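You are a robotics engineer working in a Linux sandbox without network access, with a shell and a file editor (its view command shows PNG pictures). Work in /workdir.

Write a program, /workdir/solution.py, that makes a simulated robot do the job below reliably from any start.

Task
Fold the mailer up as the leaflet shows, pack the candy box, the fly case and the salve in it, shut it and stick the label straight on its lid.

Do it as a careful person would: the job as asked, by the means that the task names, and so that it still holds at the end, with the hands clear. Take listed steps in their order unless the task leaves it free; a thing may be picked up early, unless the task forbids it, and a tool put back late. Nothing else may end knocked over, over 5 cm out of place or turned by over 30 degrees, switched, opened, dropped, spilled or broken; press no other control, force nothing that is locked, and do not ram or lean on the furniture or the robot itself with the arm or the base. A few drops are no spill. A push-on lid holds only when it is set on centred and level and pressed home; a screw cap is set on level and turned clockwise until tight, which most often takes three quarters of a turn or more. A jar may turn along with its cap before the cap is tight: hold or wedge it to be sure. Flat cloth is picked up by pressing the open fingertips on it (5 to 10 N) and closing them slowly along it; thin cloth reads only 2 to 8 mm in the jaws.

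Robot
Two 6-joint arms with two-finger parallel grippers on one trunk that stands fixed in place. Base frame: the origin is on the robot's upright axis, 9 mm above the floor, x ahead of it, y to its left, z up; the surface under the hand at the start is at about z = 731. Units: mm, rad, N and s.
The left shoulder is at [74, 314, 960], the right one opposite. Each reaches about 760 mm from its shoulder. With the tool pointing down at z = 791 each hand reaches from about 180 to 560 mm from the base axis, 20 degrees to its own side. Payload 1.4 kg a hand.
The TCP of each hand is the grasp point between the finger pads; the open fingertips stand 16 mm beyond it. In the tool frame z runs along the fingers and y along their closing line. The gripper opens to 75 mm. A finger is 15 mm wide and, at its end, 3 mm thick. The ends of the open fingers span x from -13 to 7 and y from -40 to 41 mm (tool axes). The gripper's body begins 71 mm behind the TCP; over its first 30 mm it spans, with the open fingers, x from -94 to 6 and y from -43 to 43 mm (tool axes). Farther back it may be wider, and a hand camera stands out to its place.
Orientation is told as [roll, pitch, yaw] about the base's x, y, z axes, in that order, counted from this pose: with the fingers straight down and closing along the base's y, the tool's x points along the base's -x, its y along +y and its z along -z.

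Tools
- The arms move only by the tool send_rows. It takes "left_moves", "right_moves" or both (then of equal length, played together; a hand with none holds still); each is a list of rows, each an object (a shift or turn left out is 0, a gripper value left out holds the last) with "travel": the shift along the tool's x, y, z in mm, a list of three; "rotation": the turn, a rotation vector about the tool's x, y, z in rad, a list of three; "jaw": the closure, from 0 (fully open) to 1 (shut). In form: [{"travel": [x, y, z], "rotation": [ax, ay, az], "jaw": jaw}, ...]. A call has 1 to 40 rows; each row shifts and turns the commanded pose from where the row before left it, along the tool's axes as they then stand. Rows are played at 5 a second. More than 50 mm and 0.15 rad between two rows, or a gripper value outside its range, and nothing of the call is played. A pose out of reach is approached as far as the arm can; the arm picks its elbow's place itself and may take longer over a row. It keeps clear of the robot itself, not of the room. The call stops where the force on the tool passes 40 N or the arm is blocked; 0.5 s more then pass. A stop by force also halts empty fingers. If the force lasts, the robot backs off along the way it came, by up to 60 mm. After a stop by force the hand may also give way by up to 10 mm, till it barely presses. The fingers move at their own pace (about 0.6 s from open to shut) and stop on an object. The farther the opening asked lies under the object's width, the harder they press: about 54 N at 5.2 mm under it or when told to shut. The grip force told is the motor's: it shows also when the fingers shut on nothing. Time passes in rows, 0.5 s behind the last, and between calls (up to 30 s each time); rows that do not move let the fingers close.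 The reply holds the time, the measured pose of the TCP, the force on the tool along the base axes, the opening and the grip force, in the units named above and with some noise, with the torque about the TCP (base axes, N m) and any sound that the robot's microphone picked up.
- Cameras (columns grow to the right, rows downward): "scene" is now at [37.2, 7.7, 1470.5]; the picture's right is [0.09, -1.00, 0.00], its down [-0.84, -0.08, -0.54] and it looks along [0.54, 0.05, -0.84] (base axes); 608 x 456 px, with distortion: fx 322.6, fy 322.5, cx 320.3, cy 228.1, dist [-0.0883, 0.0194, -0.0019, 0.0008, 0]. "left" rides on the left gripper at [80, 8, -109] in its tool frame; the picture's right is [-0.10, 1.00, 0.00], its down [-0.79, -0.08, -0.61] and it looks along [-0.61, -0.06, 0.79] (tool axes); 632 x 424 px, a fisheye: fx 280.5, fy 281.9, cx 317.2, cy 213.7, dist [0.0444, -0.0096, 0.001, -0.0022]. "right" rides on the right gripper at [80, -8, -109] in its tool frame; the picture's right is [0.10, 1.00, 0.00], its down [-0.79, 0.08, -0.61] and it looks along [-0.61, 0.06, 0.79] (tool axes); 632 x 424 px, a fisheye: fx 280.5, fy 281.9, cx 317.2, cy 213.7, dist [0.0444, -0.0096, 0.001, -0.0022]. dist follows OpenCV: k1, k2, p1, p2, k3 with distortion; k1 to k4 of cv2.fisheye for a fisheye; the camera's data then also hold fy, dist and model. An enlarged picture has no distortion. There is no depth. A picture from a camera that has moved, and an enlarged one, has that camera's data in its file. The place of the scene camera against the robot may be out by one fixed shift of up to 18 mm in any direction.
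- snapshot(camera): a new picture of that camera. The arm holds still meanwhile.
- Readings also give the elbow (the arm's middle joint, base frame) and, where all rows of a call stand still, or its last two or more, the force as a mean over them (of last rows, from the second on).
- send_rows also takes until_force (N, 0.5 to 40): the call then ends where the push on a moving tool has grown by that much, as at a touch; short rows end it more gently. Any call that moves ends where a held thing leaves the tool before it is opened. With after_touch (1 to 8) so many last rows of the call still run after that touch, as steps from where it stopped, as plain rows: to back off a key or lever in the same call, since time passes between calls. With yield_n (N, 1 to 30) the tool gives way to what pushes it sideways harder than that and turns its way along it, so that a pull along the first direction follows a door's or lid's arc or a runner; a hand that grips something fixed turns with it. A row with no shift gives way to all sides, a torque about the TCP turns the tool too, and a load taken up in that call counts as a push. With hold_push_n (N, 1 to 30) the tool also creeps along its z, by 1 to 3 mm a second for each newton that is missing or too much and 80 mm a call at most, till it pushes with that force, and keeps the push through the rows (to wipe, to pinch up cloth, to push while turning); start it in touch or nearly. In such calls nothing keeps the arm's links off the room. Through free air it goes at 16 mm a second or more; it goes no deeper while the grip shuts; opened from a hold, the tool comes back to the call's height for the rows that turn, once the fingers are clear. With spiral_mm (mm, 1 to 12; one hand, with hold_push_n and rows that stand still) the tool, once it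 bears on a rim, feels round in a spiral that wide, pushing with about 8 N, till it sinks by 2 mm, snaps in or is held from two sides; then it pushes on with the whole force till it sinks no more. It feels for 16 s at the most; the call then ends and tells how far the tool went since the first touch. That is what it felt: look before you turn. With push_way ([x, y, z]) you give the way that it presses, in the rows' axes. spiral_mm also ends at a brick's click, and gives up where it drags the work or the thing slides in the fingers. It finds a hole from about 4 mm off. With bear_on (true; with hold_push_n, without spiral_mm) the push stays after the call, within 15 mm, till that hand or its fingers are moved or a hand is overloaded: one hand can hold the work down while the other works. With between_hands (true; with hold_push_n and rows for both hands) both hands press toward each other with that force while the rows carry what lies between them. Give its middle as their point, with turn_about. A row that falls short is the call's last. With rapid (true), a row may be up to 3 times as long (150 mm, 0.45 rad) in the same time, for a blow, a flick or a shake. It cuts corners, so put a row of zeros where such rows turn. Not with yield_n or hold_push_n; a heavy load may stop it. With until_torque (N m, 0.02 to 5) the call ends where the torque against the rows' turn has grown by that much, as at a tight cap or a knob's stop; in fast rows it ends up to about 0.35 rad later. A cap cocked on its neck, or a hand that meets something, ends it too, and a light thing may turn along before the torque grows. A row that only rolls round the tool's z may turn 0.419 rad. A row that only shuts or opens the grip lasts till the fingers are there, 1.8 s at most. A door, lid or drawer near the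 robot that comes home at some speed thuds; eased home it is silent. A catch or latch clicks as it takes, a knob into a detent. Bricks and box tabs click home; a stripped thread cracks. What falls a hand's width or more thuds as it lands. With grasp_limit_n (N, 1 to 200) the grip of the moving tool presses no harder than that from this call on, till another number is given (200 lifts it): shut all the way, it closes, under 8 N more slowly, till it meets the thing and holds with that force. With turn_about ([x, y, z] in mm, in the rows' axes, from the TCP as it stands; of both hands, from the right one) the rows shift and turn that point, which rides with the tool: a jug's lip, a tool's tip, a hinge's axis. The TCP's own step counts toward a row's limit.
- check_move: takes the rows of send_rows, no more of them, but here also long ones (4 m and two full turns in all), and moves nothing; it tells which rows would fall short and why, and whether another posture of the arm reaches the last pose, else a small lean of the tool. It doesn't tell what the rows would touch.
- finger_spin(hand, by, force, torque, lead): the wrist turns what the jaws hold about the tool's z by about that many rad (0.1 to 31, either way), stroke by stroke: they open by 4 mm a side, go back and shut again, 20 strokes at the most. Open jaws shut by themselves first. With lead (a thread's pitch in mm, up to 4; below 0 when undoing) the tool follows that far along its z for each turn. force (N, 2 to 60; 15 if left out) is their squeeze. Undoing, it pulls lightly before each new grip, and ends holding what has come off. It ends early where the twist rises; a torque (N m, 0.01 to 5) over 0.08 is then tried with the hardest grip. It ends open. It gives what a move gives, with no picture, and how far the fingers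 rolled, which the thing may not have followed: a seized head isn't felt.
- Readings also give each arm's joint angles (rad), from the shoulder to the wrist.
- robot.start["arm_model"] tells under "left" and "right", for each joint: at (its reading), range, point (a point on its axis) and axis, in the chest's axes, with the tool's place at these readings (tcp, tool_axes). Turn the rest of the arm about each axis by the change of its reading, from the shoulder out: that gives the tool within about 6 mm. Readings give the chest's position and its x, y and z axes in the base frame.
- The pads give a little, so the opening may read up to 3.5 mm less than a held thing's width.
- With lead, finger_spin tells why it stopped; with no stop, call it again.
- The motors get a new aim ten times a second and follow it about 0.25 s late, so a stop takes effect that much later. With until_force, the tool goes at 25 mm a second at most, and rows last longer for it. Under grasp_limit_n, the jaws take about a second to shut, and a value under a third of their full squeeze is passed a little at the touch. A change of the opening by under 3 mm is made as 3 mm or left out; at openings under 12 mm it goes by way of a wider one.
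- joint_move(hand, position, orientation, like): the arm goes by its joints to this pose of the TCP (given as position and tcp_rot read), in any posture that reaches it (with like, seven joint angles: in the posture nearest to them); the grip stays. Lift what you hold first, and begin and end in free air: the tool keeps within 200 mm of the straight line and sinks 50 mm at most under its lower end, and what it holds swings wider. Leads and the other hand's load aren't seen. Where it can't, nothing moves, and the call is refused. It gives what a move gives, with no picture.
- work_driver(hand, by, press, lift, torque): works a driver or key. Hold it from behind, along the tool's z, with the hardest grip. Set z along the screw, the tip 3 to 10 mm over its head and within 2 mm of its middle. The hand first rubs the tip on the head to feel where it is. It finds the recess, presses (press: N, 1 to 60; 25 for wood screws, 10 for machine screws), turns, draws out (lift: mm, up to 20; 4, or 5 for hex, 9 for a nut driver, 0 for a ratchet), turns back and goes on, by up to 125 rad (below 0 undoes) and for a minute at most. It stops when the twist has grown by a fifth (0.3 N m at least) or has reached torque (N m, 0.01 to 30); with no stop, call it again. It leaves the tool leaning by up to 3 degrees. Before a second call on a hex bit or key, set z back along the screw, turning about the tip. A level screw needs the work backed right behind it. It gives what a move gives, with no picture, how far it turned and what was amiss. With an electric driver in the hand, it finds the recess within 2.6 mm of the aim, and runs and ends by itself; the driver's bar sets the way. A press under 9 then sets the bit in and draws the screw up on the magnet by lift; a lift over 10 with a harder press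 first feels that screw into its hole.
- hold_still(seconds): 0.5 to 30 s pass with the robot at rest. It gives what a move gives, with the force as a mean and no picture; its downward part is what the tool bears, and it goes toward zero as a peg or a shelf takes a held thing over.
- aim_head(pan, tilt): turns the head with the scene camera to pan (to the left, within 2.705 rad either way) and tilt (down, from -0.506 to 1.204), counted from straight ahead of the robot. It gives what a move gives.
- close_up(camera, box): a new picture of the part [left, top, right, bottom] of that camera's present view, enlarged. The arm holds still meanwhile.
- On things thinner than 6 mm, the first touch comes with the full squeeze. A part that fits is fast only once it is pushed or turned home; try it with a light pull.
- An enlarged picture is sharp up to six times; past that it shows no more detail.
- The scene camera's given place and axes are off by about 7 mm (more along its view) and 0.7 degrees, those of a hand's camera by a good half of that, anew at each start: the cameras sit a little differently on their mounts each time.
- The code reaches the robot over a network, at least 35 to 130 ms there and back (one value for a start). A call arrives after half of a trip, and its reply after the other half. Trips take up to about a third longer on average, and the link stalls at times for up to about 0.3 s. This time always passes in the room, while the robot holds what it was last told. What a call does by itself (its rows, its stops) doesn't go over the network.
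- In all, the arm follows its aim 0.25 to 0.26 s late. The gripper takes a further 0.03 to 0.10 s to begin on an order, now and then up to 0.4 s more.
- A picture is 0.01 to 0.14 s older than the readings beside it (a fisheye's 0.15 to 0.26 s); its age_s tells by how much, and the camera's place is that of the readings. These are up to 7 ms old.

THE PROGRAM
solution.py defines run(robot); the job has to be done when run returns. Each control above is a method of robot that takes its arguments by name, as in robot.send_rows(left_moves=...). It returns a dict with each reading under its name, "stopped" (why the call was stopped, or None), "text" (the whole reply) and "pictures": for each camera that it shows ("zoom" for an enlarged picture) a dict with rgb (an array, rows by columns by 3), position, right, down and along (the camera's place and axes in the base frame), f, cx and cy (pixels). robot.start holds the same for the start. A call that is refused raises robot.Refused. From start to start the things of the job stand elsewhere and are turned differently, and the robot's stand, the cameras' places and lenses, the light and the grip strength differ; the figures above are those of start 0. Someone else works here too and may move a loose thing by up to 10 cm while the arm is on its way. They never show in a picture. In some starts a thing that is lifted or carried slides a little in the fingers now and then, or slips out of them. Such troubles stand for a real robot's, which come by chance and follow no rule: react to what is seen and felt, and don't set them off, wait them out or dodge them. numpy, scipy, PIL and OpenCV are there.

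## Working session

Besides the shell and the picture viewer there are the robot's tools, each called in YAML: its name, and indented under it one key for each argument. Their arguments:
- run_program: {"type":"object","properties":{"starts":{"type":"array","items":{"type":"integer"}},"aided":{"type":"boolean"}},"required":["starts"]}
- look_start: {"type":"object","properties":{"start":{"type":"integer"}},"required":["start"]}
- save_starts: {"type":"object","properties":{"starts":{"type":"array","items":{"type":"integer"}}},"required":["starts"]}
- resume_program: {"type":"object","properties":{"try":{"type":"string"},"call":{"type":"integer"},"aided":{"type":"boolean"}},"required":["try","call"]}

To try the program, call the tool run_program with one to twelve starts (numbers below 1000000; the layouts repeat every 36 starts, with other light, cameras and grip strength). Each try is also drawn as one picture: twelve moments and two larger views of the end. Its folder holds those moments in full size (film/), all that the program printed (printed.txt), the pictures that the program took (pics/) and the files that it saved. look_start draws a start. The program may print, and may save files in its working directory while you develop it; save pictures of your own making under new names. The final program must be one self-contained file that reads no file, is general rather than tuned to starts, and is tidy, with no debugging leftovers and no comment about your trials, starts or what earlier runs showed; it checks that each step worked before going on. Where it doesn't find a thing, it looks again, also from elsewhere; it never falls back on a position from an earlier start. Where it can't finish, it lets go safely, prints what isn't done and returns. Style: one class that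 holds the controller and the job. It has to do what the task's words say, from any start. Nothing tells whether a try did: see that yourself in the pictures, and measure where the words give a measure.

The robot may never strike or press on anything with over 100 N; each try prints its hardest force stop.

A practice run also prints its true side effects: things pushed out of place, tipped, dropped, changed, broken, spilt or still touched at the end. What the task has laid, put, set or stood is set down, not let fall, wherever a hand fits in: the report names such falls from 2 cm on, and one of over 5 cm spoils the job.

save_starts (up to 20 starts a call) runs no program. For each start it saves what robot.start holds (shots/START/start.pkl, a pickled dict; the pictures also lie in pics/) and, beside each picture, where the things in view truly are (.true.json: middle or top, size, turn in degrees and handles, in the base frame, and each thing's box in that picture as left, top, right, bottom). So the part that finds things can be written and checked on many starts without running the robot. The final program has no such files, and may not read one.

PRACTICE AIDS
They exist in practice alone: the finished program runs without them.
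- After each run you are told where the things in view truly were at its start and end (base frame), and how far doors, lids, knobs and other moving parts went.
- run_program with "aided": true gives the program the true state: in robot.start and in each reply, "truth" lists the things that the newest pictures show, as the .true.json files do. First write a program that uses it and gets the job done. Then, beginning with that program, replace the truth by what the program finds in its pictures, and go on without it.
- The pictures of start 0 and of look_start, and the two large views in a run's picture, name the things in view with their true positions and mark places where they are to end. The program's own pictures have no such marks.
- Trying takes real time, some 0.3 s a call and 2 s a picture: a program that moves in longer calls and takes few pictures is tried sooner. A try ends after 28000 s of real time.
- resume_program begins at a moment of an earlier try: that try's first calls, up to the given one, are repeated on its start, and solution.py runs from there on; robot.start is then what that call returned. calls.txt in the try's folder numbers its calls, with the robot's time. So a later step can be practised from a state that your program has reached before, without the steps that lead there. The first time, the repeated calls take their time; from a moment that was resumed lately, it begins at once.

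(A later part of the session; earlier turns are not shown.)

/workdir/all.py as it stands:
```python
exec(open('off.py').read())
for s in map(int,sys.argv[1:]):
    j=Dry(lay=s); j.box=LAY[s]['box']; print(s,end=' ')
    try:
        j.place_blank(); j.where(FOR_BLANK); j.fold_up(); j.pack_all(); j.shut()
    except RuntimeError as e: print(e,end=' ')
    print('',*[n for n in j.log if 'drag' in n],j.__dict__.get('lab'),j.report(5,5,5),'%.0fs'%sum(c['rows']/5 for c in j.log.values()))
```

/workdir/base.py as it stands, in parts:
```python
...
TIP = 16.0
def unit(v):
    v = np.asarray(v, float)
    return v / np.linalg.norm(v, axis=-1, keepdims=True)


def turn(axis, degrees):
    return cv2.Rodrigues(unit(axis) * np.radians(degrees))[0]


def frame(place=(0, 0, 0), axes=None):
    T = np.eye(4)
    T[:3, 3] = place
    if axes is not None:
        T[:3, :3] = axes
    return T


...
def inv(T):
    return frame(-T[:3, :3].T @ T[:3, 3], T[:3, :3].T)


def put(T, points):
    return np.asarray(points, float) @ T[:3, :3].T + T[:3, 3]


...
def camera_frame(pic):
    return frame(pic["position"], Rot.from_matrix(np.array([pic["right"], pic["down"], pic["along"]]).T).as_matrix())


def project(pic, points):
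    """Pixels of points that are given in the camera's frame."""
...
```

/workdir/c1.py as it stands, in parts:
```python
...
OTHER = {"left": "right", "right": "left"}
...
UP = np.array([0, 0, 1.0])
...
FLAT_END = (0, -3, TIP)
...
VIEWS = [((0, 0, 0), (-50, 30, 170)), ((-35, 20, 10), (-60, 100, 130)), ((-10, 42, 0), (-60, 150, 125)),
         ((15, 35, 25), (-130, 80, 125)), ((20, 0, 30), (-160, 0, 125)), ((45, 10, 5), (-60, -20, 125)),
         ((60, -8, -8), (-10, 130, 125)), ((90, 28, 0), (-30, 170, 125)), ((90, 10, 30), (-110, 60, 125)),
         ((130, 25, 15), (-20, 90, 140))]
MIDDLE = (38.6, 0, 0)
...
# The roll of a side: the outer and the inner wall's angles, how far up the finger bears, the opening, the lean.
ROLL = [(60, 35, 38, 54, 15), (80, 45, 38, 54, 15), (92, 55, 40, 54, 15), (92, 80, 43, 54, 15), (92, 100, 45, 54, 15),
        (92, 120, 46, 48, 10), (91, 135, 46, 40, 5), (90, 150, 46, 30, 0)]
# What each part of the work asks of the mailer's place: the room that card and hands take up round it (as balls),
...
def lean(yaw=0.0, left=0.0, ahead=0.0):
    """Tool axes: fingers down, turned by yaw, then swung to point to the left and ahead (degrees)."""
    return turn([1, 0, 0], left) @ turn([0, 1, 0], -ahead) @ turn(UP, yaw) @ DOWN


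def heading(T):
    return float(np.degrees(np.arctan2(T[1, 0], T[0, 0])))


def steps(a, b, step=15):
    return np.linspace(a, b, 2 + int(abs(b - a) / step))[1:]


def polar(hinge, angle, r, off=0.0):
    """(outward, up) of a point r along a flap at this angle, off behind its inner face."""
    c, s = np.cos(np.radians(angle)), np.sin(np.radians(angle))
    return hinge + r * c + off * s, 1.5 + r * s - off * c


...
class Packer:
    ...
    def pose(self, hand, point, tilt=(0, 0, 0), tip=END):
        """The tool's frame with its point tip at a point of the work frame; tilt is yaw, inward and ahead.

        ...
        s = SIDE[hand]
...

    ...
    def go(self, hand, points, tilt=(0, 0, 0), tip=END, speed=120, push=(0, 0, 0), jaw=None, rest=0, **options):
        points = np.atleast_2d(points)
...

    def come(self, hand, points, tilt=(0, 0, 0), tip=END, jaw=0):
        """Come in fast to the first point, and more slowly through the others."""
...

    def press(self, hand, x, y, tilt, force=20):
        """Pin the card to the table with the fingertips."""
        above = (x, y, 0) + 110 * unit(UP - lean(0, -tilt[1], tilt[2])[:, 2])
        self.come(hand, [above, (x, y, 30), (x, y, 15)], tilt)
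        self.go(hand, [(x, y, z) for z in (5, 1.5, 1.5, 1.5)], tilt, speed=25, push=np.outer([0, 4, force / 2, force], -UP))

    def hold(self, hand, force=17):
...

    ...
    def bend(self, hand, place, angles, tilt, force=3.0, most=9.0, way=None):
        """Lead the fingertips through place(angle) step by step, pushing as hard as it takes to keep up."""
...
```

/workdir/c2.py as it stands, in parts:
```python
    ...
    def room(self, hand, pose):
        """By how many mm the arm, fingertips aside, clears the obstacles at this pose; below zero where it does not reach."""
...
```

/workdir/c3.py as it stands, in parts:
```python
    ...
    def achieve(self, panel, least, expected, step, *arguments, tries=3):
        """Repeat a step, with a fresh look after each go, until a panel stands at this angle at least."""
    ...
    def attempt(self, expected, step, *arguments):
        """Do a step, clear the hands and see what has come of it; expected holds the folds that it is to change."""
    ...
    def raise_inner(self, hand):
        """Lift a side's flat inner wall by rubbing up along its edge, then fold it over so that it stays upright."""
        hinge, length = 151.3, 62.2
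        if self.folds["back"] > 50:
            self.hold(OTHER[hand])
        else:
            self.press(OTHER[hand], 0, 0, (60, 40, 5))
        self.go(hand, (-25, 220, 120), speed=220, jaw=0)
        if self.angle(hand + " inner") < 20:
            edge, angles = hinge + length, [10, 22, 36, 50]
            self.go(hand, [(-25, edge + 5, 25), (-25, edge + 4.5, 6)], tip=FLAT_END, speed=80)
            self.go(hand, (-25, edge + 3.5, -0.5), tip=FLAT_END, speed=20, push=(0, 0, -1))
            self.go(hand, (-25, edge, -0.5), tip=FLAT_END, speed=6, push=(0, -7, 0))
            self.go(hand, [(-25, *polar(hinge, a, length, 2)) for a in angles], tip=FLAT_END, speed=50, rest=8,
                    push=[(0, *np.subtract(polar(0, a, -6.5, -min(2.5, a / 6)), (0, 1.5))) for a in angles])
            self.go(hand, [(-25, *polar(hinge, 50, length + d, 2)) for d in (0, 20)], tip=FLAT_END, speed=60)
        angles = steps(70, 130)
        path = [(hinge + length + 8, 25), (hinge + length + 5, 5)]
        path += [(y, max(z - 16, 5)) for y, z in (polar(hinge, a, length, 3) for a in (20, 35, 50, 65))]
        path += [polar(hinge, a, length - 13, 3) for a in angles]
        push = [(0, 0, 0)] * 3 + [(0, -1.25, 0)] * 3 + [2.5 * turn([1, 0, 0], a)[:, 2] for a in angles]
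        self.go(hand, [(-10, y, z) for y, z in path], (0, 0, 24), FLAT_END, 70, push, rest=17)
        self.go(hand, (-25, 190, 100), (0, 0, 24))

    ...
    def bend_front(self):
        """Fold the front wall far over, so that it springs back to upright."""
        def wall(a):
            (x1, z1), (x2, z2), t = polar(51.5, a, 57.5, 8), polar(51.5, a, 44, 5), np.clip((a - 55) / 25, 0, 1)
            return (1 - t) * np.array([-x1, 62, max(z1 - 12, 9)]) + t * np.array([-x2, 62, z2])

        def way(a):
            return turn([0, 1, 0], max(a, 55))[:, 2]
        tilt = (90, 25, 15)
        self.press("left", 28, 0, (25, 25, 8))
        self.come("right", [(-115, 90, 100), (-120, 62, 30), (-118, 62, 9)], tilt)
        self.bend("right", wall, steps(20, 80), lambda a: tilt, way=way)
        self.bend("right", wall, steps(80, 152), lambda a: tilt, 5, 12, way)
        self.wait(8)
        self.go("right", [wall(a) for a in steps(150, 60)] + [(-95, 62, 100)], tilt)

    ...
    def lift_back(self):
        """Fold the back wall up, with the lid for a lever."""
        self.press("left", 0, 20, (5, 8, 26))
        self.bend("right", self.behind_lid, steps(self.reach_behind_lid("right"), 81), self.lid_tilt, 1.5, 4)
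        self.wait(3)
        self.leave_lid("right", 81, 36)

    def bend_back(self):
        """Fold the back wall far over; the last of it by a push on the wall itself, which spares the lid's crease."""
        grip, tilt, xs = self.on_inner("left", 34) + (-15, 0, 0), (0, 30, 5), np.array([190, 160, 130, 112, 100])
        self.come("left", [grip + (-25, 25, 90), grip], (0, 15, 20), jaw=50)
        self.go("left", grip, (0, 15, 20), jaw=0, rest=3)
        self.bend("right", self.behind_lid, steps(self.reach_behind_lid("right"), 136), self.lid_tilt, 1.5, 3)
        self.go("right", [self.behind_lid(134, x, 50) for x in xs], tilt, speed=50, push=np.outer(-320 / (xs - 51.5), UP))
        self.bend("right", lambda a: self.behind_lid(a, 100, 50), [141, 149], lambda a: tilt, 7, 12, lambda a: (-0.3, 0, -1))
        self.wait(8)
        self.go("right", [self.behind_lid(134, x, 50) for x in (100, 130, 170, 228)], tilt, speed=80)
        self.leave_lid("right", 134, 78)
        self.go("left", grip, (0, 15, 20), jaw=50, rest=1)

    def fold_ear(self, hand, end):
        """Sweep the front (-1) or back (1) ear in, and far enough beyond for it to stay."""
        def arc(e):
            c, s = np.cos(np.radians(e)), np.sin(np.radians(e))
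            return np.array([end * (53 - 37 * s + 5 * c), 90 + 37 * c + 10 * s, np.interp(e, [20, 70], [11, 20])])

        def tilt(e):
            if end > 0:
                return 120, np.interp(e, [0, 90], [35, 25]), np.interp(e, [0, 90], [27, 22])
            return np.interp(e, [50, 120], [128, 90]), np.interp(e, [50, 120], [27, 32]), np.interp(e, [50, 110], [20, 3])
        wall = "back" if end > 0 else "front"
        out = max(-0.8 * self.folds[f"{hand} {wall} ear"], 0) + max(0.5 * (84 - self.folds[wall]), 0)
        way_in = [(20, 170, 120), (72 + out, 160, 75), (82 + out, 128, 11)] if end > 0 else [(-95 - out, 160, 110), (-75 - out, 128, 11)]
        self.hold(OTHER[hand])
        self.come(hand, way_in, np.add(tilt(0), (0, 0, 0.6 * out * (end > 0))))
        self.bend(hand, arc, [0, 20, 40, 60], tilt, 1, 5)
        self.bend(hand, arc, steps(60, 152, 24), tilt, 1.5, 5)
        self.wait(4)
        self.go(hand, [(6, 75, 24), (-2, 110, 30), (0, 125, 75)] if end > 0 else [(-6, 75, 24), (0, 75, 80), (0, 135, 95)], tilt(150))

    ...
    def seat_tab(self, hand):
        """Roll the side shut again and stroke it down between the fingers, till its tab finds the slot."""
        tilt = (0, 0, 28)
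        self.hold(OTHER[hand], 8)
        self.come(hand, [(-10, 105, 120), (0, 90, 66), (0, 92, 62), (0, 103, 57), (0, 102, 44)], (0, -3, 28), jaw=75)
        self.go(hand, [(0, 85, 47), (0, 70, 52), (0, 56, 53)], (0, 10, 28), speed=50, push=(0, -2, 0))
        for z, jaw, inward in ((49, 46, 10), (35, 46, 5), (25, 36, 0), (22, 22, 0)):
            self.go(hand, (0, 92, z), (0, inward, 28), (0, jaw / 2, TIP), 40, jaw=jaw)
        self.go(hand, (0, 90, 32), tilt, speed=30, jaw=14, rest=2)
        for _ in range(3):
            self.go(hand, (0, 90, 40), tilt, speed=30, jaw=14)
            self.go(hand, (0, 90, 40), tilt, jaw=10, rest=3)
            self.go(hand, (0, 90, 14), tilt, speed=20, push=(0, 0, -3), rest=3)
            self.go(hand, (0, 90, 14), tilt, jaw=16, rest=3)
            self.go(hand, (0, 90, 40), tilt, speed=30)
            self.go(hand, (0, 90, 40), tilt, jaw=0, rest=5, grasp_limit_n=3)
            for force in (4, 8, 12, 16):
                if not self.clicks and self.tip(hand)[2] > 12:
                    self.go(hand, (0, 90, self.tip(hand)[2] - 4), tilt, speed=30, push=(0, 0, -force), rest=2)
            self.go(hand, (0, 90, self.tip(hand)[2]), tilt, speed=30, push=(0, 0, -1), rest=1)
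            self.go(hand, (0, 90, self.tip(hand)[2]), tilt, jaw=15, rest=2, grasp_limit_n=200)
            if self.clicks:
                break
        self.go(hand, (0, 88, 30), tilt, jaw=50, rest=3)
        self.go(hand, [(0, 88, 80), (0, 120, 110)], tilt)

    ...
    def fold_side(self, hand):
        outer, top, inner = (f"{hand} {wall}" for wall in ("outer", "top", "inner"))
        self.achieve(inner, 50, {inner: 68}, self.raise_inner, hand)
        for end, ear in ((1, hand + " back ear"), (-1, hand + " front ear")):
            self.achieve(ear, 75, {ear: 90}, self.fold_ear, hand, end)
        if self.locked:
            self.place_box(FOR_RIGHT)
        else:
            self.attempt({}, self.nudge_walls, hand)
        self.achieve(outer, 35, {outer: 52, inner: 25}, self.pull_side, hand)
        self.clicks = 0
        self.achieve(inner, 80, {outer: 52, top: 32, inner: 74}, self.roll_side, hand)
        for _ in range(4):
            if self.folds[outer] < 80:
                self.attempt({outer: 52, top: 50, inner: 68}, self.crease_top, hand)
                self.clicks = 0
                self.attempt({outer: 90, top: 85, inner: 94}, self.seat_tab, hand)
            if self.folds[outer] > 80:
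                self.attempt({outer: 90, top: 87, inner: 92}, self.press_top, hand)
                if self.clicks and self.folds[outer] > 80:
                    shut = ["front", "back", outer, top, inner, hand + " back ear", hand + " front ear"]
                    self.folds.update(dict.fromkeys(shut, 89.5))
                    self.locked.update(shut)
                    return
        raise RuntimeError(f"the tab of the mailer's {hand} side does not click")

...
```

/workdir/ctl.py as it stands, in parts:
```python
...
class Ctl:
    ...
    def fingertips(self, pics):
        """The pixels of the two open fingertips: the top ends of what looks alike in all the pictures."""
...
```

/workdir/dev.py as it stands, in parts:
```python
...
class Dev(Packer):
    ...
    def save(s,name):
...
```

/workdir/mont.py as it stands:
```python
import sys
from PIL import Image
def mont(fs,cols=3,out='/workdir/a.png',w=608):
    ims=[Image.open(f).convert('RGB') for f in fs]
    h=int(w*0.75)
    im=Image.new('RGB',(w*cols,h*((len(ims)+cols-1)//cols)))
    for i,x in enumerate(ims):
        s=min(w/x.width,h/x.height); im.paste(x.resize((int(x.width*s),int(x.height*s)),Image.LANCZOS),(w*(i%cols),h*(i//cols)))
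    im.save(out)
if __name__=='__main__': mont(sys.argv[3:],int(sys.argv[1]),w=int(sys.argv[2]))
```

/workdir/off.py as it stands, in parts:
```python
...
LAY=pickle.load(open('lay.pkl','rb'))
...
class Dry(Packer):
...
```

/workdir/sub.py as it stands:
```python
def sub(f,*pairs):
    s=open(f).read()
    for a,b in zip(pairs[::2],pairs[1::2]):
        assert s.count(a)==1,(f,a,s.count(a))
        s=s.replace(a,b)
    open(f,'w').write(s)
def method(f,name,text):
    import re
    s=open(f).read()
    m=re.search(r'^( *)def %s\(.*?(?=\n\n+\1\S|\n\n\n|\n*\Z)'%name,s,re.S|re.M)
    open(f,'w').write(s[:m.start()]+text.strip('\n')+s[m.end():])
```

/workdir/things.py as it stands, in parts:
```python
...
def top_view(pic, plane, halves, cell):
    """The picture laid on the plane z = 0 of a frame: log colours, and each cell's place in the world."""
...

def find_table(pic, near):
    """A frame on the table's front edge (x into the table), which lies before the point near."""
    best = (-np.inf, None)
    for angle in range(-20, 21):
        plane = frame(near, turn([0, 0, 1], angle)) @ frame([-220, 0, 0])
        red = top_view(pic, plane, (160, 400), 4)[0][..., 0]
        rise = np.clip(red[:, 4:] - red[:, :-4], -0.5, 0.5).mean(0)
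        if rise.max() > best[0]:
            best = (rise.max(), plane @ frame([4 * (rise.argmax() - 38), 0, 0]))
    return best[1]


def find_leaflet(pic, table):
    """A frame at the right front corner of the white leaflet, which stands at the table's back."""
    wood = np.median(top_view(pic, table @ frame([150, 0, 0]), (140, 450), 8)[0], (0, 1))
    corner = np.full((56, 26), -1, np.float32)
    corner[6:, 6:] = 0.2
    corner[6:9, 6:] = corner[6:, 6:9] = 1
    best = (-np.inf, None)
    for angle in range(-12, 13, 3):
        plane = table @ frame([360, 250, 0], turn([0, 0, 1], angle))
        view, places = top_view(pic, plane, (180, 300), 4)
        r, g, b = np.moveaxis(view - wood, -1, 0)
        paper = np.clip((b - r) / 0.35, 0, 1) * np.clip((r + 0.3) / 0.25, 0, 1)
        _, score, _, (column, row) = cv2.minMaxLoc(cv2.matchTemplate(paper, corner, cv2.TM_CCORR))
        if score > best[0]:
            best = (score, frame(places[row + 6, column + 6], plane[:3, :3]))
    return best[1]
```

View /workdir/a.png

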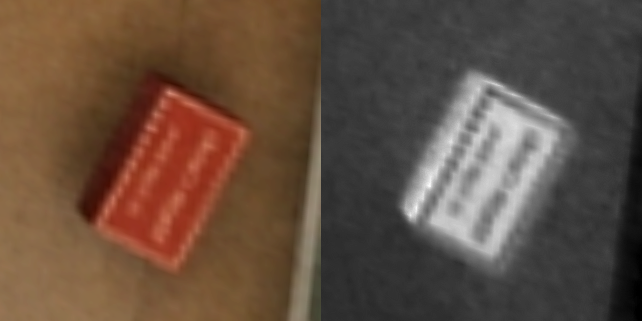

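```bash
cd /workdir && cat tt.py | head -30; cat > /tmp/d.py <<'E'
exec(open('off.py').read())
for n in range(36):
    l=LAY[n]; m=put(l['box'],MIDDLE); print(n,'edge %.0f/%.0f'%(l['E'][0,3],heading(l['E'])),'mid',m[:2].round(),'%.0f'%put(inv(l['E']),m)[0],end=' | ' if n%3<2 else '\n')
j=Dry(lay=12); j.box=LAY[12]['box']; j.feeder=None
j.work=frame(put(j.box,MIDDLE)); hand='left'; arm=j.arm[hand]
for tilt,place in VIEWS:
    goal=j.pose(hand,place,tilt,(0,0,0)); back=unit((arm["point"][0] - goal[:3, 3]) * [1, 1, 0])
    print(tilt,goal[:3,3],[round(j.room(hand,frame(k*back)@goal)) for k in (0, 40, -40, 80, -80, 120, -120, 160, -160)])
E
python3 /tmp/d.py; for d in runs/088_start*; do echo -n "${d##*start}: "; grep ' cal ' $d/printed.txt | awk '{printf "%s %s ",$2,$4}'; grep -o 'err [-0-9.,]*' $d/printed.txt | sed -n 3p; done
```

```text
import pickle,sys,time
from PIL import Image
for f in ('base.py','card.py','vis.py','track.py'): exec(open(f).read())
np.set_printoptions(precision=1,suppress=True,linewidth=200)
LONG={'F':'front','B':'back','lid':'lid','tuck':'tuck',**{a+k:b+' '+v for a,b in (('L','left'),('R','right')) for k,v in dict(fe='front ear',be='back ear',w='wing',o='outer',t='top',i='inner').items()}}
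SH={v:k for k,v in LONG.items()}
def draw(pic,T,shapes,z=1):
    im=cv2.resize(pic['rgb'],None,fx=z,fy=z)
    for s,c in zip(shapes,[(255,0,0),(255,255,0)]):
        p,n,seen=(a[0] for a in rim_pixels(pic,T,s[None],np.ones(len(RIM),bool))); seen=seen>0
        for q,m in zip((p[seen]+.5)*z-.5,n[seen]): cv2.line(im,tuple(np.round(q).astype(int).tolist()),tuple(np.round(q-3*m).astype(int).tolist()),c,1)
    return im
def old(i):
    d=D[i]; pic=dict(d['pic']); pic['rgb']=np.array(Image.open(d['f']).convert('RGB')); t=d['told']
    m=re.search(r'\[([-\d.]+), ([-\d.]+), ([-\d.]+)\] ([-\d.]+)',d['rest'])
    if m: t={**t,'x':float(m[1]),'y':float(m[2]),'z':float(m[3]),'yaw':float(m[4])+90}
    T=pic['T']@W@frame([t['x'],t.get('y',0),0],turn([0,0,1],t.get('yaw',0)))
    return pic,T,np.array([0]+[t.get(SH[n],0) for n in NAMES[1:]]+[0,0.])
D,W=pickle.load(open('data29.pkl','rb'))
if __name__=='__main__':
    print(len(RIM)); r=[]
    for i in range(len(D)):
        try: pic,T,s=old(i)
        except KeyError: continue
        p,n,seen=(a[0] for a in rim_pixels(pic,T,s[None],np.ones(len(RIM),bool))); seen=seen>0
        g=sample(greenness(pic),(p-4*n)[seen][None])[0]; r.append(((g>0.06).mean(),i))
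    r.sort(reverse=True); print([(i,D[i]['f'][5:8],round(a,2)) for a,i in r[:60]])
0 edge 328/-9 mid [495.  28.] 169 | 1 edge 192/2 mid [372.  -9.] 181 | 2 edge 181/-1 mid [346.  36.] 165
3 edge 210/-1 mid [410.  56.] 201 | 4 edge 224/-6 mid [452.  23.] 229 | 5 edge 252/-6 mid [383.  12.] 131
6 edge 340/-10 mid [ 506. -128.] 169 | 7 edge 271/12 mid [378. 129.] 109 | 8 edge 194/6 mid [378.  96.] 185
9 edge 290/-8 mid [505. -42.] 217 | 10 edge 187/0 mid [311. -14.] 125 | 11 edge 383/9 mid [ 518. -115.] 137
12 edge 207/-15 mid [ 339. -111.] 136 | 13 edge 266/3 mid [419.  85.] 153 | 14 edge 253/8 mid [405.   9.] 153
15 edge 335/1 mid [500.   8.] 165 | 16 edge 302/-8 mid [ 469. -127.] 169 | 17 edge 307/-4 mid [ 516. -102.] 209
18 edge 229/-10 mid [513. -60.] 288 | 19 edge 273/-11 mid [ 427. -124.] 157 | 20 edge 175/1 mid [439.  84.] 264
21 edge 343/4 mid [527. -35.] 185 | 22 edge 184/-1 mid [376.  59.] 191 | 23 edge 352/14 mid [496. -10.] 149
24 edge 268/-9 mid [ 453. -161.] 188 | 25 edge 311/5 mid [482.  67.] 173 | 26 edge 203/2 mid [416. 161.] 213
27 edge 225/-13 mid [ 436. -169.] 217 | 28 edge 214/-1 mid [485.  60.] 272 | 29 edge 297/5 mid [445.  -7.] 149
30 edge 234/-1 mid [398. -74.] 165 | 31 edge 219/-9 mid [ 389. -159.] 173 | 32 edge 272/-9 mid [450. 103.] 180
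33 edge 202/12 mid [374.  16.] 177 | 34 edge 302/1 mid [455.  48.] 153 | 35 edge 248/3 mid [416.  63.] 168
(0, 0, 0) [288.5 -81.3 913. ] [121, 110, -52, 107, -75, 103, -61, 91, -66]
(-35, 20, 10) [278.5 -11.3 873. ] [94, 75, 104, 59, 107, 37, 109, 17, 116]
(-10, 42, 0) [278.5  38.7 868. ] [77, 66, 88, 50, 104, 32, 109, 1, 113]
(15, 35, 25) [208.5 -31.3 868. ] [19, 19, 19, 11, 19, -17, 19, -36, 19]
(20, 0, 30) [ 178.5 -111.3  868. ] [27, 27, 11, 23, 13, 20, -54, 20, -58]
(45, 10, 5) [ 278.5 -131.3  868. ] [84, 78, -51, 74, -56, 67, -61, 53, -65]
(60, -8, -8) [328.5  18.7 868. ] [124, 113, -52, 108, -63, 86, -89, 68, -66]
(90, 28, 0) [308.5  58.7 868. ] [98, 84, 107, 66, 107, 44, 109, 26, 116]
(90, 10, 30) [228.5 -51.3 868. ] [31, 31, 35, 20, 44, 10, 56, 9, 70]
(130, 25, 15) [318.5 -21.3 883. ] [85, 71, 102, 64, 108, 49, 112, 30, 121]
0: left 10 right 10 err -0,-0,-0.5
11: left 9 right 10 err 0,0,-0.0
12: 18: left 10 right 9 err -0,-1,0.7
2: left 7 right 8 20: left 10 right 10 err 0,0,-0.0
23: left 10 right 10 err -0,-0,0.0
24: left 9 right 9 err 0,-0,-0.0
26: left 10 right 9 err 0,1,0.2
28: left 10 right 9 err -0,0,-0.4
3: left 10 right 10 err -0,-1,0.2
5: left 10 right 9 err 0,0,-0.0
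```

```bash
cd /workdir && cat > /tmp/p.py <<'E'
from sub import *
sub('things.py','''    """A frame on the table's front edge (x into the table), which lies before the point near."""''','''    """A frame on the table's front edge (x into the table), which lies between the robot and a point on the table."""''',
 'def find_table(pic, near):','def find_table(pic, point):',
 'plane = frame(near, turn([0, 0, 1], angle)) @ frame([-220, 0, 0])','plane = frame([290, *point[1:]], turn([0, 0, 1], angle))')
sub('c1.py','''ROLL = [(60, 35, 38, 54, 15), (80, 45, 38, 54, 15), (92, 55, 40, 54, 15), (92, 80, 43, 54, 15), (92, 100, 45, 54, 15),
        (92, 120, 46, 48, 10), (91, 135, 46, 40, 5), (90, 150, 46, 30, 0)]''',
'''ROLL = [(60, 35, 38, 54, 15), (80, 45, 38, 62, 15), (92, 55, 40, 72, 15), (92, 80, 43, 72, 18), (92, 86, 44, 54, 18),
        (92, 100, 45, 54, 15), (92, 120, 46, 48, 10), (91, 135, 46, 40, 5), (90, 150, 46, 30, 0)]''',
'''        """Pin the card to the table with the fingertips."""
        above = (x, y, 0) + 110 * unit(UP - lean(0, -tilt[1], tilt[2])[:, 2])
        self.come(hand, [above, (x, y, 30), (x, y, 15)], tilt)
''','''        """Come down on the card and pin it to the table with the fingertips."""
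        above = (x, y, 0) + 110 * unit(UP - lean(0, -tilt[1], tilt[2])[:, 2])
        self.come(hand, [above, (x, y, 30), (x, y, 15)], tilt)
        self.pin(hand, x, y, tilt, force)

    def pin(self, hand, x, y, tilt, force=20):
''')
sub('c3.py','''            self.go(hand, [(-25, *polar(hinge, a, length, 2)) for a in angles], tip=FLAT_END, speed=50, rest=8,
                    push=[(0, *np.subtract(polar(0, a, -6.5, -min(2.5, a / 6)), (0, 1.5))) for a in angles])
            self.go(hand, [(-25, *polar(hinge, 50, length + d, 2)) for d in (0, 20)], tip=FLAT_END, speed=60)''',
'''            self.go(hand, [(-25, *polar(hinge, a, length, 2)) for a in angles], np.outer(angles, (0, -0.2, 0)), FLAT_END, 50,
                    [(0, *np.subtract(polar(0, a, -6.5, -min(2.5, a / 6)), (0, 1.5))) for a in angles], rest=8)
            self.go(hand, [(-25, *polar(hinge, 50, length + d, 2)) for d in (0, 20)], (0, -10, 0), FLAT_END, 60)''',
'steps(80, 152), lambda a: tilt, 5, 12, way)','steps(80, 154), lambda a: tilt, 5, 12, way)',
'[141, 149], lambda a: tilt, 7, 12','[142, 153], lambda a: tilt, 7, 12',
'''        """Fold the back wall up, with the lid for a lever."""
        self.press("left", 0, 20, (5, 8, 26))
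''','''        """Fold the back wall up, with the lid for a lever; first level the base, which the lid's weight may have tipped."""
        self.come("left", [(22, 25, 110), (28, 0, 30), (24, 3, 10)], (25, 25, 8))
        self.pin("left", 0, 20, (5, 8, 26))
''',
'return np.interp(e, [50, 120], [128, 90]), np.interp(e, [50, 120], [27, 32]), np.interp(e, [50, 110], [20, 3])',
'''swung = np.interp(e, [50, 120], [1, 0]) if self.locked else 0
            return 90 + 38 * swung, 32 - 5 * swung, np.interp(e, [50, 110], [20, 3])''',
'self.bend(hand, arc, steps(60, 152, 24), tilt, 1.5, 5)','self.bend(hand, arc, np.linspace(83, 152 if self.locked else 155 + 4 * end, 4), tilt, 1.5, 5)',
'''        self.come(hand, [(-10, 105, 120), (0, 90, 66), (0, 92, 62), (0, 103, 57), (0, 102, 44)], (0, -3, 28), jaw=75)
        self.go(hand, [(0, 85, 47), (0, 70, 52), (0, 56, 53)], (0, 10, 28), speed=50, push=(0, -2, 0))
        for z, jaw, inward in ((49, 46, 10), (35, 46, 5), (25, 36, 0), (22, 22, 0)):
''','''        self.come(hand, [(-10, *polar(93.3, outer + 8, 120, 14)), (0, *polar(93.3, outer, 56, 11))], (0, 30, 28), (0, 30, TIP), 60)
        self.go(hand, [(0, *polar(93.3, a, 47, 2)) for a in steps(outer, 92)], (0, 30, 28), (0, 30, TIP), 50, (0, -2, 0))
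        for z, jaw, inward in ((47, 50, 12), (35, 46, 5), (25, 36, 0), (22, 22, 0)):
''',
'''        tilt = (0, 0, 28)
        self.hold(OTHER[hand], 8)''','''        outer, tilt = self.folds[hand + " outer"], (0, 0, 28)
        self.hold(OTHER[hand], 8)''',
'self.go(hand, (0, 88, 30), tilt, jaw=50, rest=3)','self.go(hand, (0, 88, 30), tilt, jaw=70, rest=3)',
'self.achieve(inner, 80, {outer: 52','self.achieve(inner, 68, {outer: 52',
'''            if self.folds[outer] < 80:
''','''            if self.folds[outer] < 80:
                if min(self.folds["front"], self.folds["back"]) < 84:
                    self.attempt({}, self.nudge_walls, hand)
''')
E
PYTHONPATH=. python3 /tmp/p.py; python3 all.py 0 3 20 26 23 12 2>&1 | cut -c1-420; cat > /tmp/d.py <<'E'
exec(open('off.py').read())
import json
from PIL import Image
for f in sorted(glob.glob('runs/08[48]_start*/*roll_side_l.state')):
    d=pickle.load(open(f,'rb')); print(f[5:17],'%.0f %.0f'%(d['folds']['front'],d['folds']['back']),end='; ')
print()
def load(f):
    p=json.load(open(f[:-3]+'json')); p['rgb']=np.array(Image.open(f).convert('RGB')); return p
for r in sorted(glob.glob('runs/08[248]_start*')):
    n=int(r.split('start')[1]); pic=load(sorted(glob.glob(r+'/pics/*scene.png'))[1]); pic['T']=inv(camera_frame(pic)); l=LAY[n]
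    t=find_table(pic,put(l['box'],MIDDLE)); lf=find_leaflet(pic,t)
    print(n,'%.0f %.0f'%(put(inv(l['E']),t[:3,3])[0],heading(t)-heading(l['E'])),(lf-l['leaf'])[:2,3].round(),end='; ')
E
python3 /tmp/d.py
```

```text
0 (436,40,-0|2)(444,72,14|9)(436,40,8|1)f [601. 231.] [-100   20](436,40,8|4)(436,40,8|1)(436,40,8|1) dragf None packc:o-49 packs:o-49 packf:o-34 fold_tuck:o-4 979s
3 (420,24,6|22)(404,112,8|10)(428,48,8|2)(428,48,8|6)(428,48,8|2)(428,48,8|2) None crease_wall-:o-2 nudge_wallsl:o-6 packc:o-49 packs:o-49 packf:o-34 fold_wingl:o2 fold_tuck:o-10 963s
20 c [382. 320.] [-60 160](420,48,6|34)(428,104,8|10)(428,104,8|10)s [212. 439.] [80 60](428,-8,10|6)(428,64,8|4)(428,64,8|4) dragc drags None slide:o4 crease_wall-:o4 fold_earl1:o4 nudge_wallsl:o-9 packc:o-49 packs:o-49 packf:o-34 fold_tuck:o-10 1057s
26 (380,112,-6|30)(380,216,2|26)(428,136,14|16)s [197. 473.] [100 -80](412,80,4|5)(428,136,14|16)(428,136,14|16) drags None crease_wall1:o1 lift_back:o5 packc:o-49 drags:o4 packs:o-49 packf:o-34 fold_tuck:o-13 1004s
23 c [525. 254.] [-60  40](452,-8,0|0)(452,0,8|0)(436,48,8|2)(436,48,8|5)(436,48,8|2)(436,48,8|2) dragc None packc:o-49 packs:o-49 packf:o-34 fold_tuck:o-2 977s
12 (428,-48,-12|16)(420,0,8|0)(436,40,8|1)c [579. 344.] [-60 -40](436,40,8|4)(436,40,8|1)(436,40,8|1) dragc None slide:o2 packc:o-49 packs:o-49 packf:o-34 fold_tuck:o-2 1037s
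084_start1/2 86 87; 084_start14/ 88 86; 084_start20/ 88 88; 084_start22/ 86 87; 084_start26/ 85 87; 084_start28/ 88 86; 084_start33/ 86 86; 084_start5/3 85 87; 084_start7/3 86 88; 088_start0/3 87 88; 088_start11/ 87 87; 088_start18/ 88 86; 088_start20/ 88 86; 088_start23/ 83 81; 088_start26/ 85 88; 088_start28/ 87 88; 088_start3/3 86 87; 088_start3/3 86 87; 088_start3/3 86 88; 088_start5/3 85 88; 
1 -2 -1 [-2. -1.]; 12 -4 14 [11. 12.]; 14 -1 1 [-1. -2.]; 17 4 1 [ 2. -3.]; 18 0 1 [-8.  3.]; 20 3 1 [4. 2.]; 23 -3 0 [-7.  0.]; 26 -5 0 [ 0. -3.]; 29 2 0 [13. -9.]; 33 -2 0 [-6.  1.]; 5 3 0 [ 2. -6.]; 7 -1 0 [-4. -7.]; 1 2 0 [-1. -1.]; 12 -1 14 [10.  5.]; 14 -1 1 [-1. -2.]; 20 3 1 [4. 2.]; 22 2 0 [ 1. -7.]; 26 -5 0 [ 0. -3.]; 28 0 1 [ 0. -3.]; 33 -2 0 [-6.  1.]; 5 3 0 [ 2. -6.]; 7 -1 -1 [-5. -5.]; 0 -1 0 [ 3. -0.]; 11 -5 1 [ -4. -39.]; 12 -1 14 [9. 1.]; 18 0 0 [-8.  2.]; 2 1 0 [-17.  -8.]; 20 3 1 [4. 2.]; 23 -3 0 [-7.  0.]; 24 6 0 [3. 2.]; 26 -5 0 [ 0. -3.]; 28 0 1 [ 0. -3.]; 3 0 1 [-1.  2.]; 5 3 0 [ 2. -6.]; 
```

```bash
cd /workdir && cat > /tmp/p.py <<'E'
from sub import *
sub('things.py','plane = frame([290, *point[1:]], turn([0, 0, 1], angle))','plane = frame([290, point[1] + 180, point[2]], turn([0, 0, 1], angle))')
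E
PYTHONPATH=. python3 /tmp/p.py; cat >> /tmp/d.py <<'E'
print('\nshots')
for r in sorted(glob.glob('shots/*/start.pkl'),key=lambda f:int(f.split('/')[1])):
    n=int(r.split('/')[1]); pic=dict(pickle.load(open(r,'rb'))['pictures']['scene']); pic['T']=inv(camera_frame(pic)); l=LAY[n%36]
    t=find_table(pic,put(l['box'],MIDDLE))
    print(n,'%.0f %.0f'%(put(inv(l['E']),t[:3,3])[0],heading(t)-heading(l['E'])),end='; ')
E
python3 /tmp/d.py | tail -3
```

```text
1 1 -1 [2. 0.]; 12 10 3 [ 2. -2.]; 14 0 0 [-5. -2.]; 17 3 1 [-2. -2.]; 18 -3 1 [-8.  1.]; 20 2 0 [1. 1.]; 23 -3 0 [-3. -0.]; 26 -3 -1 [-1. -1.]; 29 2 0 [ 14. -10.]; 33 31 -14 [-11.   3.]; 5 0 0 [ 3. -3.]; 7 -6 -13 [111.  25.]; 1 1 -1 [2. 0.]; 12 14 3 [ 2. -2.]; 14 0 0 [-5. -2.]; 20 2 0 [1. 1.]; 22 3 -1 [ 2. 44.]; 26 1 -2 [-1. -1.]; 28 -3 1 [ 0. -3.]; 33 31 -14 [-11.   3.]; 5 4 0 [ 3. -7.]; 7 -6 -13 [-2. -2.]; 0 6 -1 [-1. -1.]; 11 -5 0 [-46. 216.]; 12 10 3 [ 2. -2.]; 18 -3 1 [-8.  1.]; 2 -2 0 [-19. -14.]; 20 2 0 [1. 1.]; 23 -3 0 [-7. -1.]; 24 6 0 [ 2. -0.]; 26 1 -2 [-1. -1.]; 28 -3 0 [ 1. -3.]; 3 -3 1 [2. 5.]; 5 0 -1 [ 0. -4.]; 
shots
0 2 0; 1 1 -1; 2 -2 0; 3 1 0; 4 1 0; 5 8 0; 6 -8 0; 7 -6 -14; 8 13 -7; 9 -1 0; 10 3 -1; 11 -9 -1; 12 10 3; 13 1 0; 14 0 0; 15 -2 0; 16 -2 1; 17 -1 0; 18 -3 1; 19 4 -1; 20 2 0; 21 -4 0; 22 3 -1; 23 1 0; 24 -2 0; 25 -3 0; 26 5 -2; 27 2 -1; 28 1 0; 29 2 0; 30 1 0; 31 -1 0; 32 -2 0; 33 31 -14; 34 -1 0; 35 4 -1; 
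```

```bash
cd /workdir && cat > /tmp/p.py <<'E'
from sub import *
sub('things.py','plane = frame([290, point[1] + 180, point[2]], turn([0, 0, 1], angle))','plane = frame([290, point[1] + 60, point[2]], turn([0, 0, 1], angle))',
'''        red = top_view(pic, plane, (160, 400), 4)[0][..., 0]
        rise = np.clip(red[:, 4:] - red[:, :-4], -0.5, 0.5).mean(0)
''','''        view, places = top_view(pic, plane, (160, 400), 4)
        # An edge close to the robot counts for less, as it may be that of the robot's own deck.
        weight = np.interp(places[:, 2:-2, 0], [195, 220], [0.35, 1])
        rise = (weight * np.clip(view[:, 4:, 0] - view[:, :-4, 0], -0.5, 0.5)).mean(0)
''')
E
PYTHONPATH=. python3 /tmp/p.py; python3 /tmp/d.py | tail -3; rm -f a.png; python3 mont.py 2 608 runs/088_start11/pics/006_scene.png runs/084_start22/pics/006_scene.png
```

```text
1 1 -1 [-2. -1.]; 12 17 3 [3. 0.]; 14 -0 0 [-5. -0.]; 17 3 1 [-4. -2.]; 18 -2 1 [-9.  2.]; 20 4 0 [2. 2.]; 23 -4 0 [-4. -1.]; 26 -3 0 [-1. -0.]; 29 -1 0 [ 8. -8.]; 33 -1 0 [-5.  0.]; 5 5 0 [ 3. -6.]; 7 -1 0 [-4. -4.]; 1 5 0 [-0. -1.]; 12 17 3 [3. 0.]; 14 -0 0 [-5. -0.]; 20 4 0 [2. 2.]; 22 9 -1 [ 1. -8.]; 26 -3 0 [-1. -0.]; 28 3 1 [ 0. -3.]; 33 -1 0 [-5.  0.]; 5 5 0 [ 3. -6.]; 7 -1 -1 [-6. -6.]; 0 1 0 [ 1. -1.]; 11 -4 0 [ -5. -39.]; 12 17 3 [3. 0.]; 18 -2 1 [-9.  2.]; 2 33 8 [-21. -16.]; 20 4 0 [2. 2.]; 23 -4 0 [-4. -1.]; 24 5 0 [1. 1.]; 26 -3 0 [-1. -0.]; 28 3 1 [ 0. -3.]; 3 3 0 [4. 1.]; 5 5 0 [ 3. -6.]; 
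shots
0 1 0; 1 5 0; 2 29 8; 3 3 0; 4 1 0; 5 1 0; 6 -7 0; 7 -31 -13; 8 -0 0; 9 -0 0; 10 7 -1; 11 -4 0; 12 17 3; 13 3 0; 14 -0 0; 15 -0 0; 16 -1 0; 17 -1 0; 18 -2 1; 19 3 -1; 20 0 1; 21 -0 0; 22 5 -1; 23 -0 0; 24 1 0; 25 -2 0; 26 1 0; 27 1 -1; 28 3 1; 29 3 0; 30 -5 0; 31 1 -1; 32 1 0; 33 -1 1; 34 1 0; 35 2 -1; Traceback (most recent call last):
  File "/workdir/mont.py", line 10, in <module>
    if __name__=='__main__': mont(sys.argv[3:],int(sys.argv[1]),w=int(sys.argv[2]))
                             ~~~~^^^^^^^^^^^^^^^^^^^^^^^^^^^^^^^^^^^^^^^^^^^^^^^^^^
  File "/workdir/mont.py", line 4, in mont
    ims=[Image.open(f).convert('RGB') for f in fs]
         ~~~~~~~~~~^^^
    fp = builtins.open(filename, "rb")
FileNotFoundError: [Errno 2] No such file or directory: 'runs/084_start22/pics/006_scene.png'
```

View /workdir/a.png

```text
The path /workdir/a.png does not exist. Please provide a valid path.
```

```bash
cd /workdir && cat > /tmp/d2.py <<'E'
exec(open('off.py').read())
import json
from PIL import Image
def load(f):
    p=json.load(open(f[:-3]+'json')); p['rgb']=np.array(Image.open(f).convert('RGB')); return p
out=[]
for r in ('runs/088_start11','runs/084_start22','runs/088_start2','runs/084_start7'):
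    n=int(r.split('start')[1]); pic=load(sorted(glob.glob(r+'/pics/*scene.png'))[1]); pic['T']=inv(camera_frame(pic)); l=LAY[n]
    table=find_table(pic,put(l['box'],MIDDLE)); lf=find_leaflet(pic,table)
    wood = np.median(top_view(pic, table @ frame([150, 0, 0]), (140, 450), 8)[0], (0, 1))
    r,g,b=np.moveaxis(np.log(pic['rgb']+8.)-wood,-1,0)
    paper = np.clip((b - r) / 0.35, 0, 1) * np.clip((r + 0.3) / 0.25, 0, 1)
    im=pic['rgb'].copy()
    for T,P in ((lf,[(100,0,0),(0,0,0),(0,420,0)]),(table,[(0,-400,0),(0,0,0),(0,400,0)])): cv2.polylines(im,[project(pic,put(pic['T']@T,np.array(P,float))).astype(np.int32)],False,(255,0,255),1)
    out.append(np.hstack([im[:360,:450],np.dstack([paper*255]*3).astype(np.uint8)[:360,:350]]))
Image.fromarray(np.vstack([np.hstack(out[:2]),np.hstack(out[2:])])).save('a.png')
E
rm -f a.png; python3 /tmp/d2.py
```

```text
(no output)
```

View /workdir/a.png

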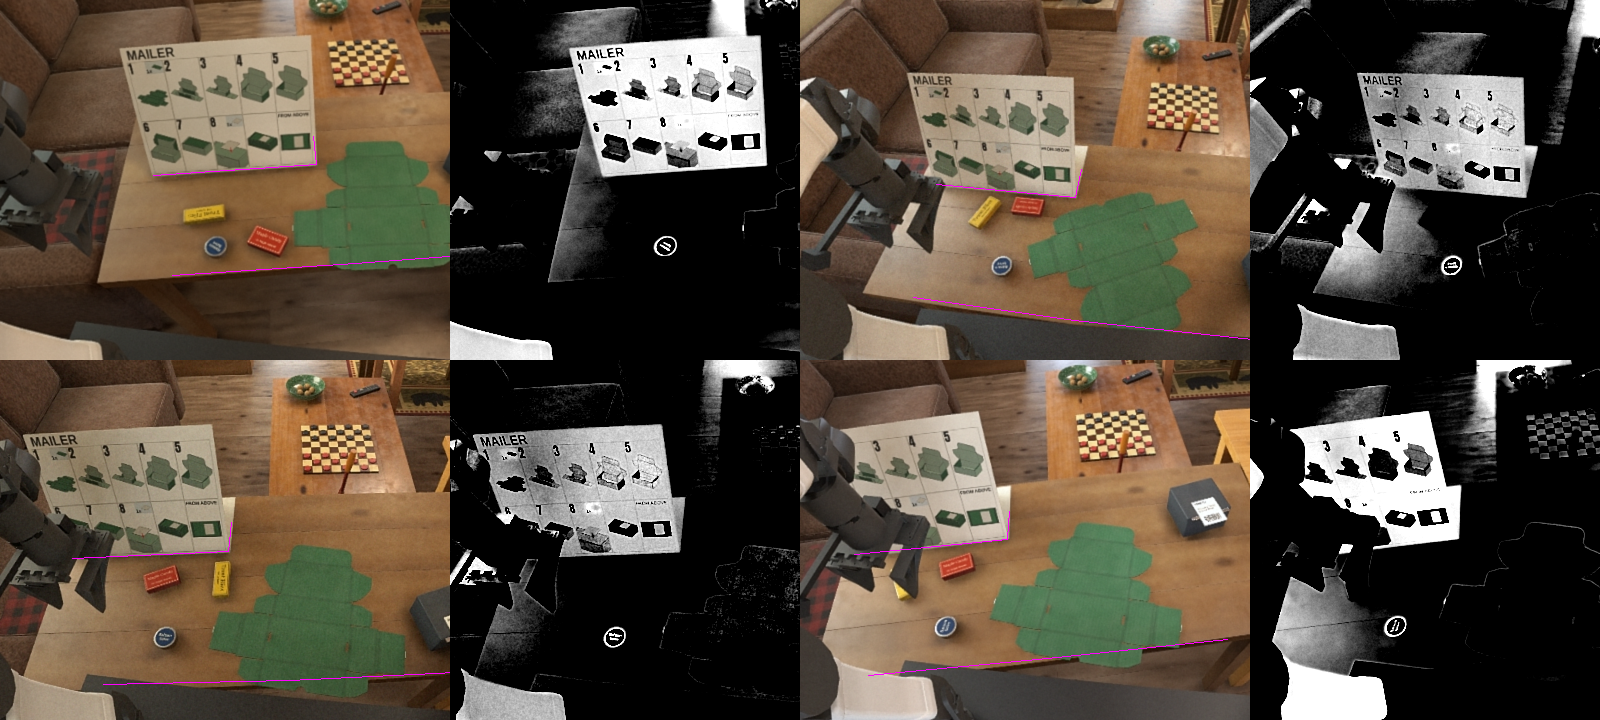

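```bash
cd /workdir && cat > /tmp/p.py <<'E'
from sub import *
sub('things.py','''    for angle in range(-12, 13, 3):
        plane = table @ frame([360, 250, 0], turn([0, 0, 1], angle))
        view, places = top_view(pic, plane, (180, 300), 4)''','''    for angle in range(-18, 19, 3):
        plane = table @ frame([360, 220, 0], turn([0, 0, 1], angle))
        view, places = top_view(pic, plane, (200, 360), 4)''','[195, 220], [0.35, 1]','[195, 220], [0.45, 1]')
E
PYTHONPATH=. python3 /tmp/p.py; sed -i "s/^    t=find_table(pic,put(l\['box'\],MIDDLE))$/&; print((find_leaflet(pic,t)-l['leaf'])[:2,3].round(),end='')/" /tmp/d.py; python3 /tmp/d.py | tail -3
cat > e.py <<'E'
def exp(j):
    hand='right' if j.locked else 'left'
    outer, top, inner = (f"{hand} {wall}" for wall in ("outer", "top", "inner"))
    for _ in range(2):
        j.clicks=0; j.attempt({outer: 90, top: 85, inner: 94}, j.seat_tab, hand)
        if j.folds[outer]>80: j.attempt({outer: 90, top: 87, inner: 92}, j.press_top, hand); return
        j.attempt({outer: 52, top: 50, inner: 68}, j.crease_top, hand)
E
python3 mk.py e.py 088_start26 531 088_start3 343
```

```text
1 1 -1 [ 1. -1.]; 12 17 3 [ 3. -1.]; 14 -0 0 [-5. -2.]; 17 3 1 [-4.  0.]; 18 -2 1 [-13.   6.]; 20 4 0 [3. 4.]; 23 -4 0 [-5.  1.]; 26 -3 0 [-1. -2.]; 29 -1 0 [  8. -10.]; 33 -1 0 [-6.  2.]; 5 5 0 [ 3. -4.]; 7 -1 0 [-3. -6.]; 1 1 -1 [-4.  1.]; 12 17 3 [ 3. -1.]; 14 -0 0 [-5. -2.]; 20 4 0 [3. 4.]; 22 9 -1 [ 1. -6.]; 26 -3 0 [-1. -2.]; 28 3 1 [ 0. -1.]; 33 -1 0 [-6.  2.]; 5 5 0 [ 3. -4.]; 7 -1 -1 [-6. -4.]; 0 1 0 [1. 1.]; 11 -4 0 [ -4. -41.]; 12 17 3 [ 3. -1.]; 18 -2 1 [-13.   6.]; 2 33 8 [-21. -17.]; 20 4 0 [3. 4.]; 23 -4 0 [-5.  1.]; 24 5 0 [1. 3.]; 26 -3 0 [-1. -2.]; 28 3 1 [ 0. -1.]; 3 3 0 [3. 3.]; 5 5 0 [ 3. -4.]; 
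shots
[ 1. -3.]0 1 0; [ 1. -1.]1 1 -1; [111.  13.]2 29 8; [-4.  3.]3 3 0; [2. 1.]4 1 0; [ 28. 194.]5 1 0; [ 1. -0.]6 -7 0; [ 3. -1.]7 -31 -13; [-2. -2.]8 -0 0; [99. -9.]9 -0 0; [-0. -2.]10 7 -1; [ 89. 201.]11 -4 0; [-1. -1.]12 13 3; [-1.  1.]13 3 0; [118.  10.]14 -0 0; [-4.  3.]15 -0 0; [-0. -3.]16 -1 0; [127.  -7.]17 -1 0; [ 94. -12.]18 -2 1; [ 3. -1.]19 3 -1; [ 1. -1.]20 0 1; [ 5. -2.]21 -0 0; [97. -6.]22 5 -1; [ 0. -2.]23 -0 0; [-3. -0.]24 1 0; [2. 2.]25 -2 0; [2. 2.]26 1 0; [ 2. -3.]27 1 -1; [ 0. -1.]28 3 1; [ 6. -3.]29 3 0; [ 4. -0.]30 -5 0; [120. -15.]31 1 -1; [ 1. -0.]32 1 0; [-3.  3.]33 -1 1; [1. 1.]34 1 0; [-9.  9.]35 2 -1; resume runs/088_start26/531_crease_top_r.state
resume runs/088_start3/343_roll_side_l.state
```

resume_program:
  try: "088_start3"
  call: 343
  aided: true

```text
start 3: the program ran to its end; ended at 648 s after 49 calls; force stops 0; side effects: none; picture: runs/089_start3/film.png
truly, at the start (base frame, mm): mailer middle [372.0, 61.0, 732.0], turned -98.0 degrees; candy box middle [373.0, 482.0, 739.0], turned 21.0 degrees; mailer inside top [376.0, 61.0, 733.0], turned -98.0 degrees; fly case middle [251.0, 395.0, 739.0], turned -74.0 degrees; salve middle [270.0, 281.0, 739.0], turned -98.0 degrees; label middle [517.0, -245.0, 806.0], turned -83.0 degrees; mailer left inner wall middle [398.0, 246.0, 732.0], turned to -0.0 degrees (shut 90.0, open 0.0); mailer left wall top middle [394.0, 215.0, 732.0], turned to -0.0 degrees (shut 90.0, open 0.0); mailer left front ear middle [309.0, 184.0, 732.0], turned to -0.0 degrees (shut 90.0, open 0.0); label feeder middle [563.0, -239.0, 768.0], turned -83.0 degrees; mailer left outer wall middle [389.0, 182.0, 732.0], turned to -0.0 degrees (shut 90.0, open 0.0);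 mailer leaflet middle [554.0, 493.0, 863.0], turned -82.0 degrees; mailer left back ear middle [466.0, 161.0, 732.0], turned to 0.0 degrees (shut 90.0, open 0.0); mailer right inner wall middle [346.0, -123.0, 732.0], turned to -0.0 degrees (shut 90.0, open 0.0); mailer front wall middle [293.0, 72.0, 732.0], turned to 0.0 degrees (shut 90.0, open 0.0); mailer right wall top middle [350.0, -92.0, 732.0], turned to -0.0 degrees (shut 90.0, open 0.0)
truly, at the end (base frame, mm): mailer middle [413.0, 50.0, 732.0], turned -79.0 degrees; candy box middle [373.0, 482.0, 739.0], turned 21.0 degrees; mailer inside top [417.0, 51.0, 733.0], turned -79.0 degrees; fly case middle [251.0, 395.0, 739.0], turned -74.0 degrees; salve middle [270.0, 281.0, 739.0], turned -98.0 degrees; label middle [517.0, -245.0, 806.0], turned -83.0 degrees; mailer left lid wing middle [449.0, 162.0, 840.0], turned to -1.3 degrees (shut 90.0, open 0.0); mailer left wall top middle [396.0, 139.0, 790.0], turned to 89.6 degrees (shut 90.0, open 0.0); mailer left front ear middle [367.0, 133.0, 760.0], turned to 89.4 degrees (shut 90.0, open 0.0); mailer leaflet middle [554.0, 493.0, 863.0], turned -82.0 degrees; mailer left outer wall middle [396.0, 142.0, 761.0], turned to 89.5 degrees (shut 90.0, open 0.0); mailer left inner wall middle [397.0, 135.0, 762.0], turned to 89.7 degrees (shut 90.0, open 0.0); mailer left back ear middle [425.0, 144.0, 760.0], turned to 89.4 degrees (shut 90.0, open 0.0); mailer tuck flap middle [471.0, 61.0, 915.0], turned to -0.1 degrees (shut 90.0, open 0.0); mailer right front ear middle [377.0, -70.0, 759.0], turned to -14.1 degrees (shut 90.0, open 0.0); mailer right inner wall middle [448.0, -133.0, 732.0], turned to -0.1 degrees (shut 90.0, open 0.0)
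truly, parts that move: mailer left inner wall turns from 90 (shut) to 0 (open) degrees: -0 at the start, -1.5 to 112.7 on the way, 89.7 at the end; mailer left wall top turns from 90 (shut) to 0 (open) degrees: -0 at the start, -0 to 119.1 on the way, 89.6 at the end; mailer left front ear turns from 90 (shut) to 0 (open) degrees: -0 at the start, -32 to 152 on the way, 89.4 at the end; mailer left outer wall turns from 90 (shut) to 0 (open) degrees: -0 at the start, -0.1 to 90.4 on the way, 89.5 at the end; mailer left back ear turns from 90 (shut) to 0 (open) degrees: 0 at the start, -34.2 to 153.7 on the way, 89.4 at the end; mailer right inner wall turns from 90 (shut) to 0 (open) degrees: -0 at the start, -0.1 to -0 on the way, -0.1 at the end; mailer front wall turns from 90 (shut) to 0 (open) degrees: 0 at the start, 0 to 147.9 on the way, 88.5 at the end; mailer right wall top turns from 90 (shut) to 0 (open) degrees: -0 at the start, -0 to 0.1 on the way, 0 at the end
```

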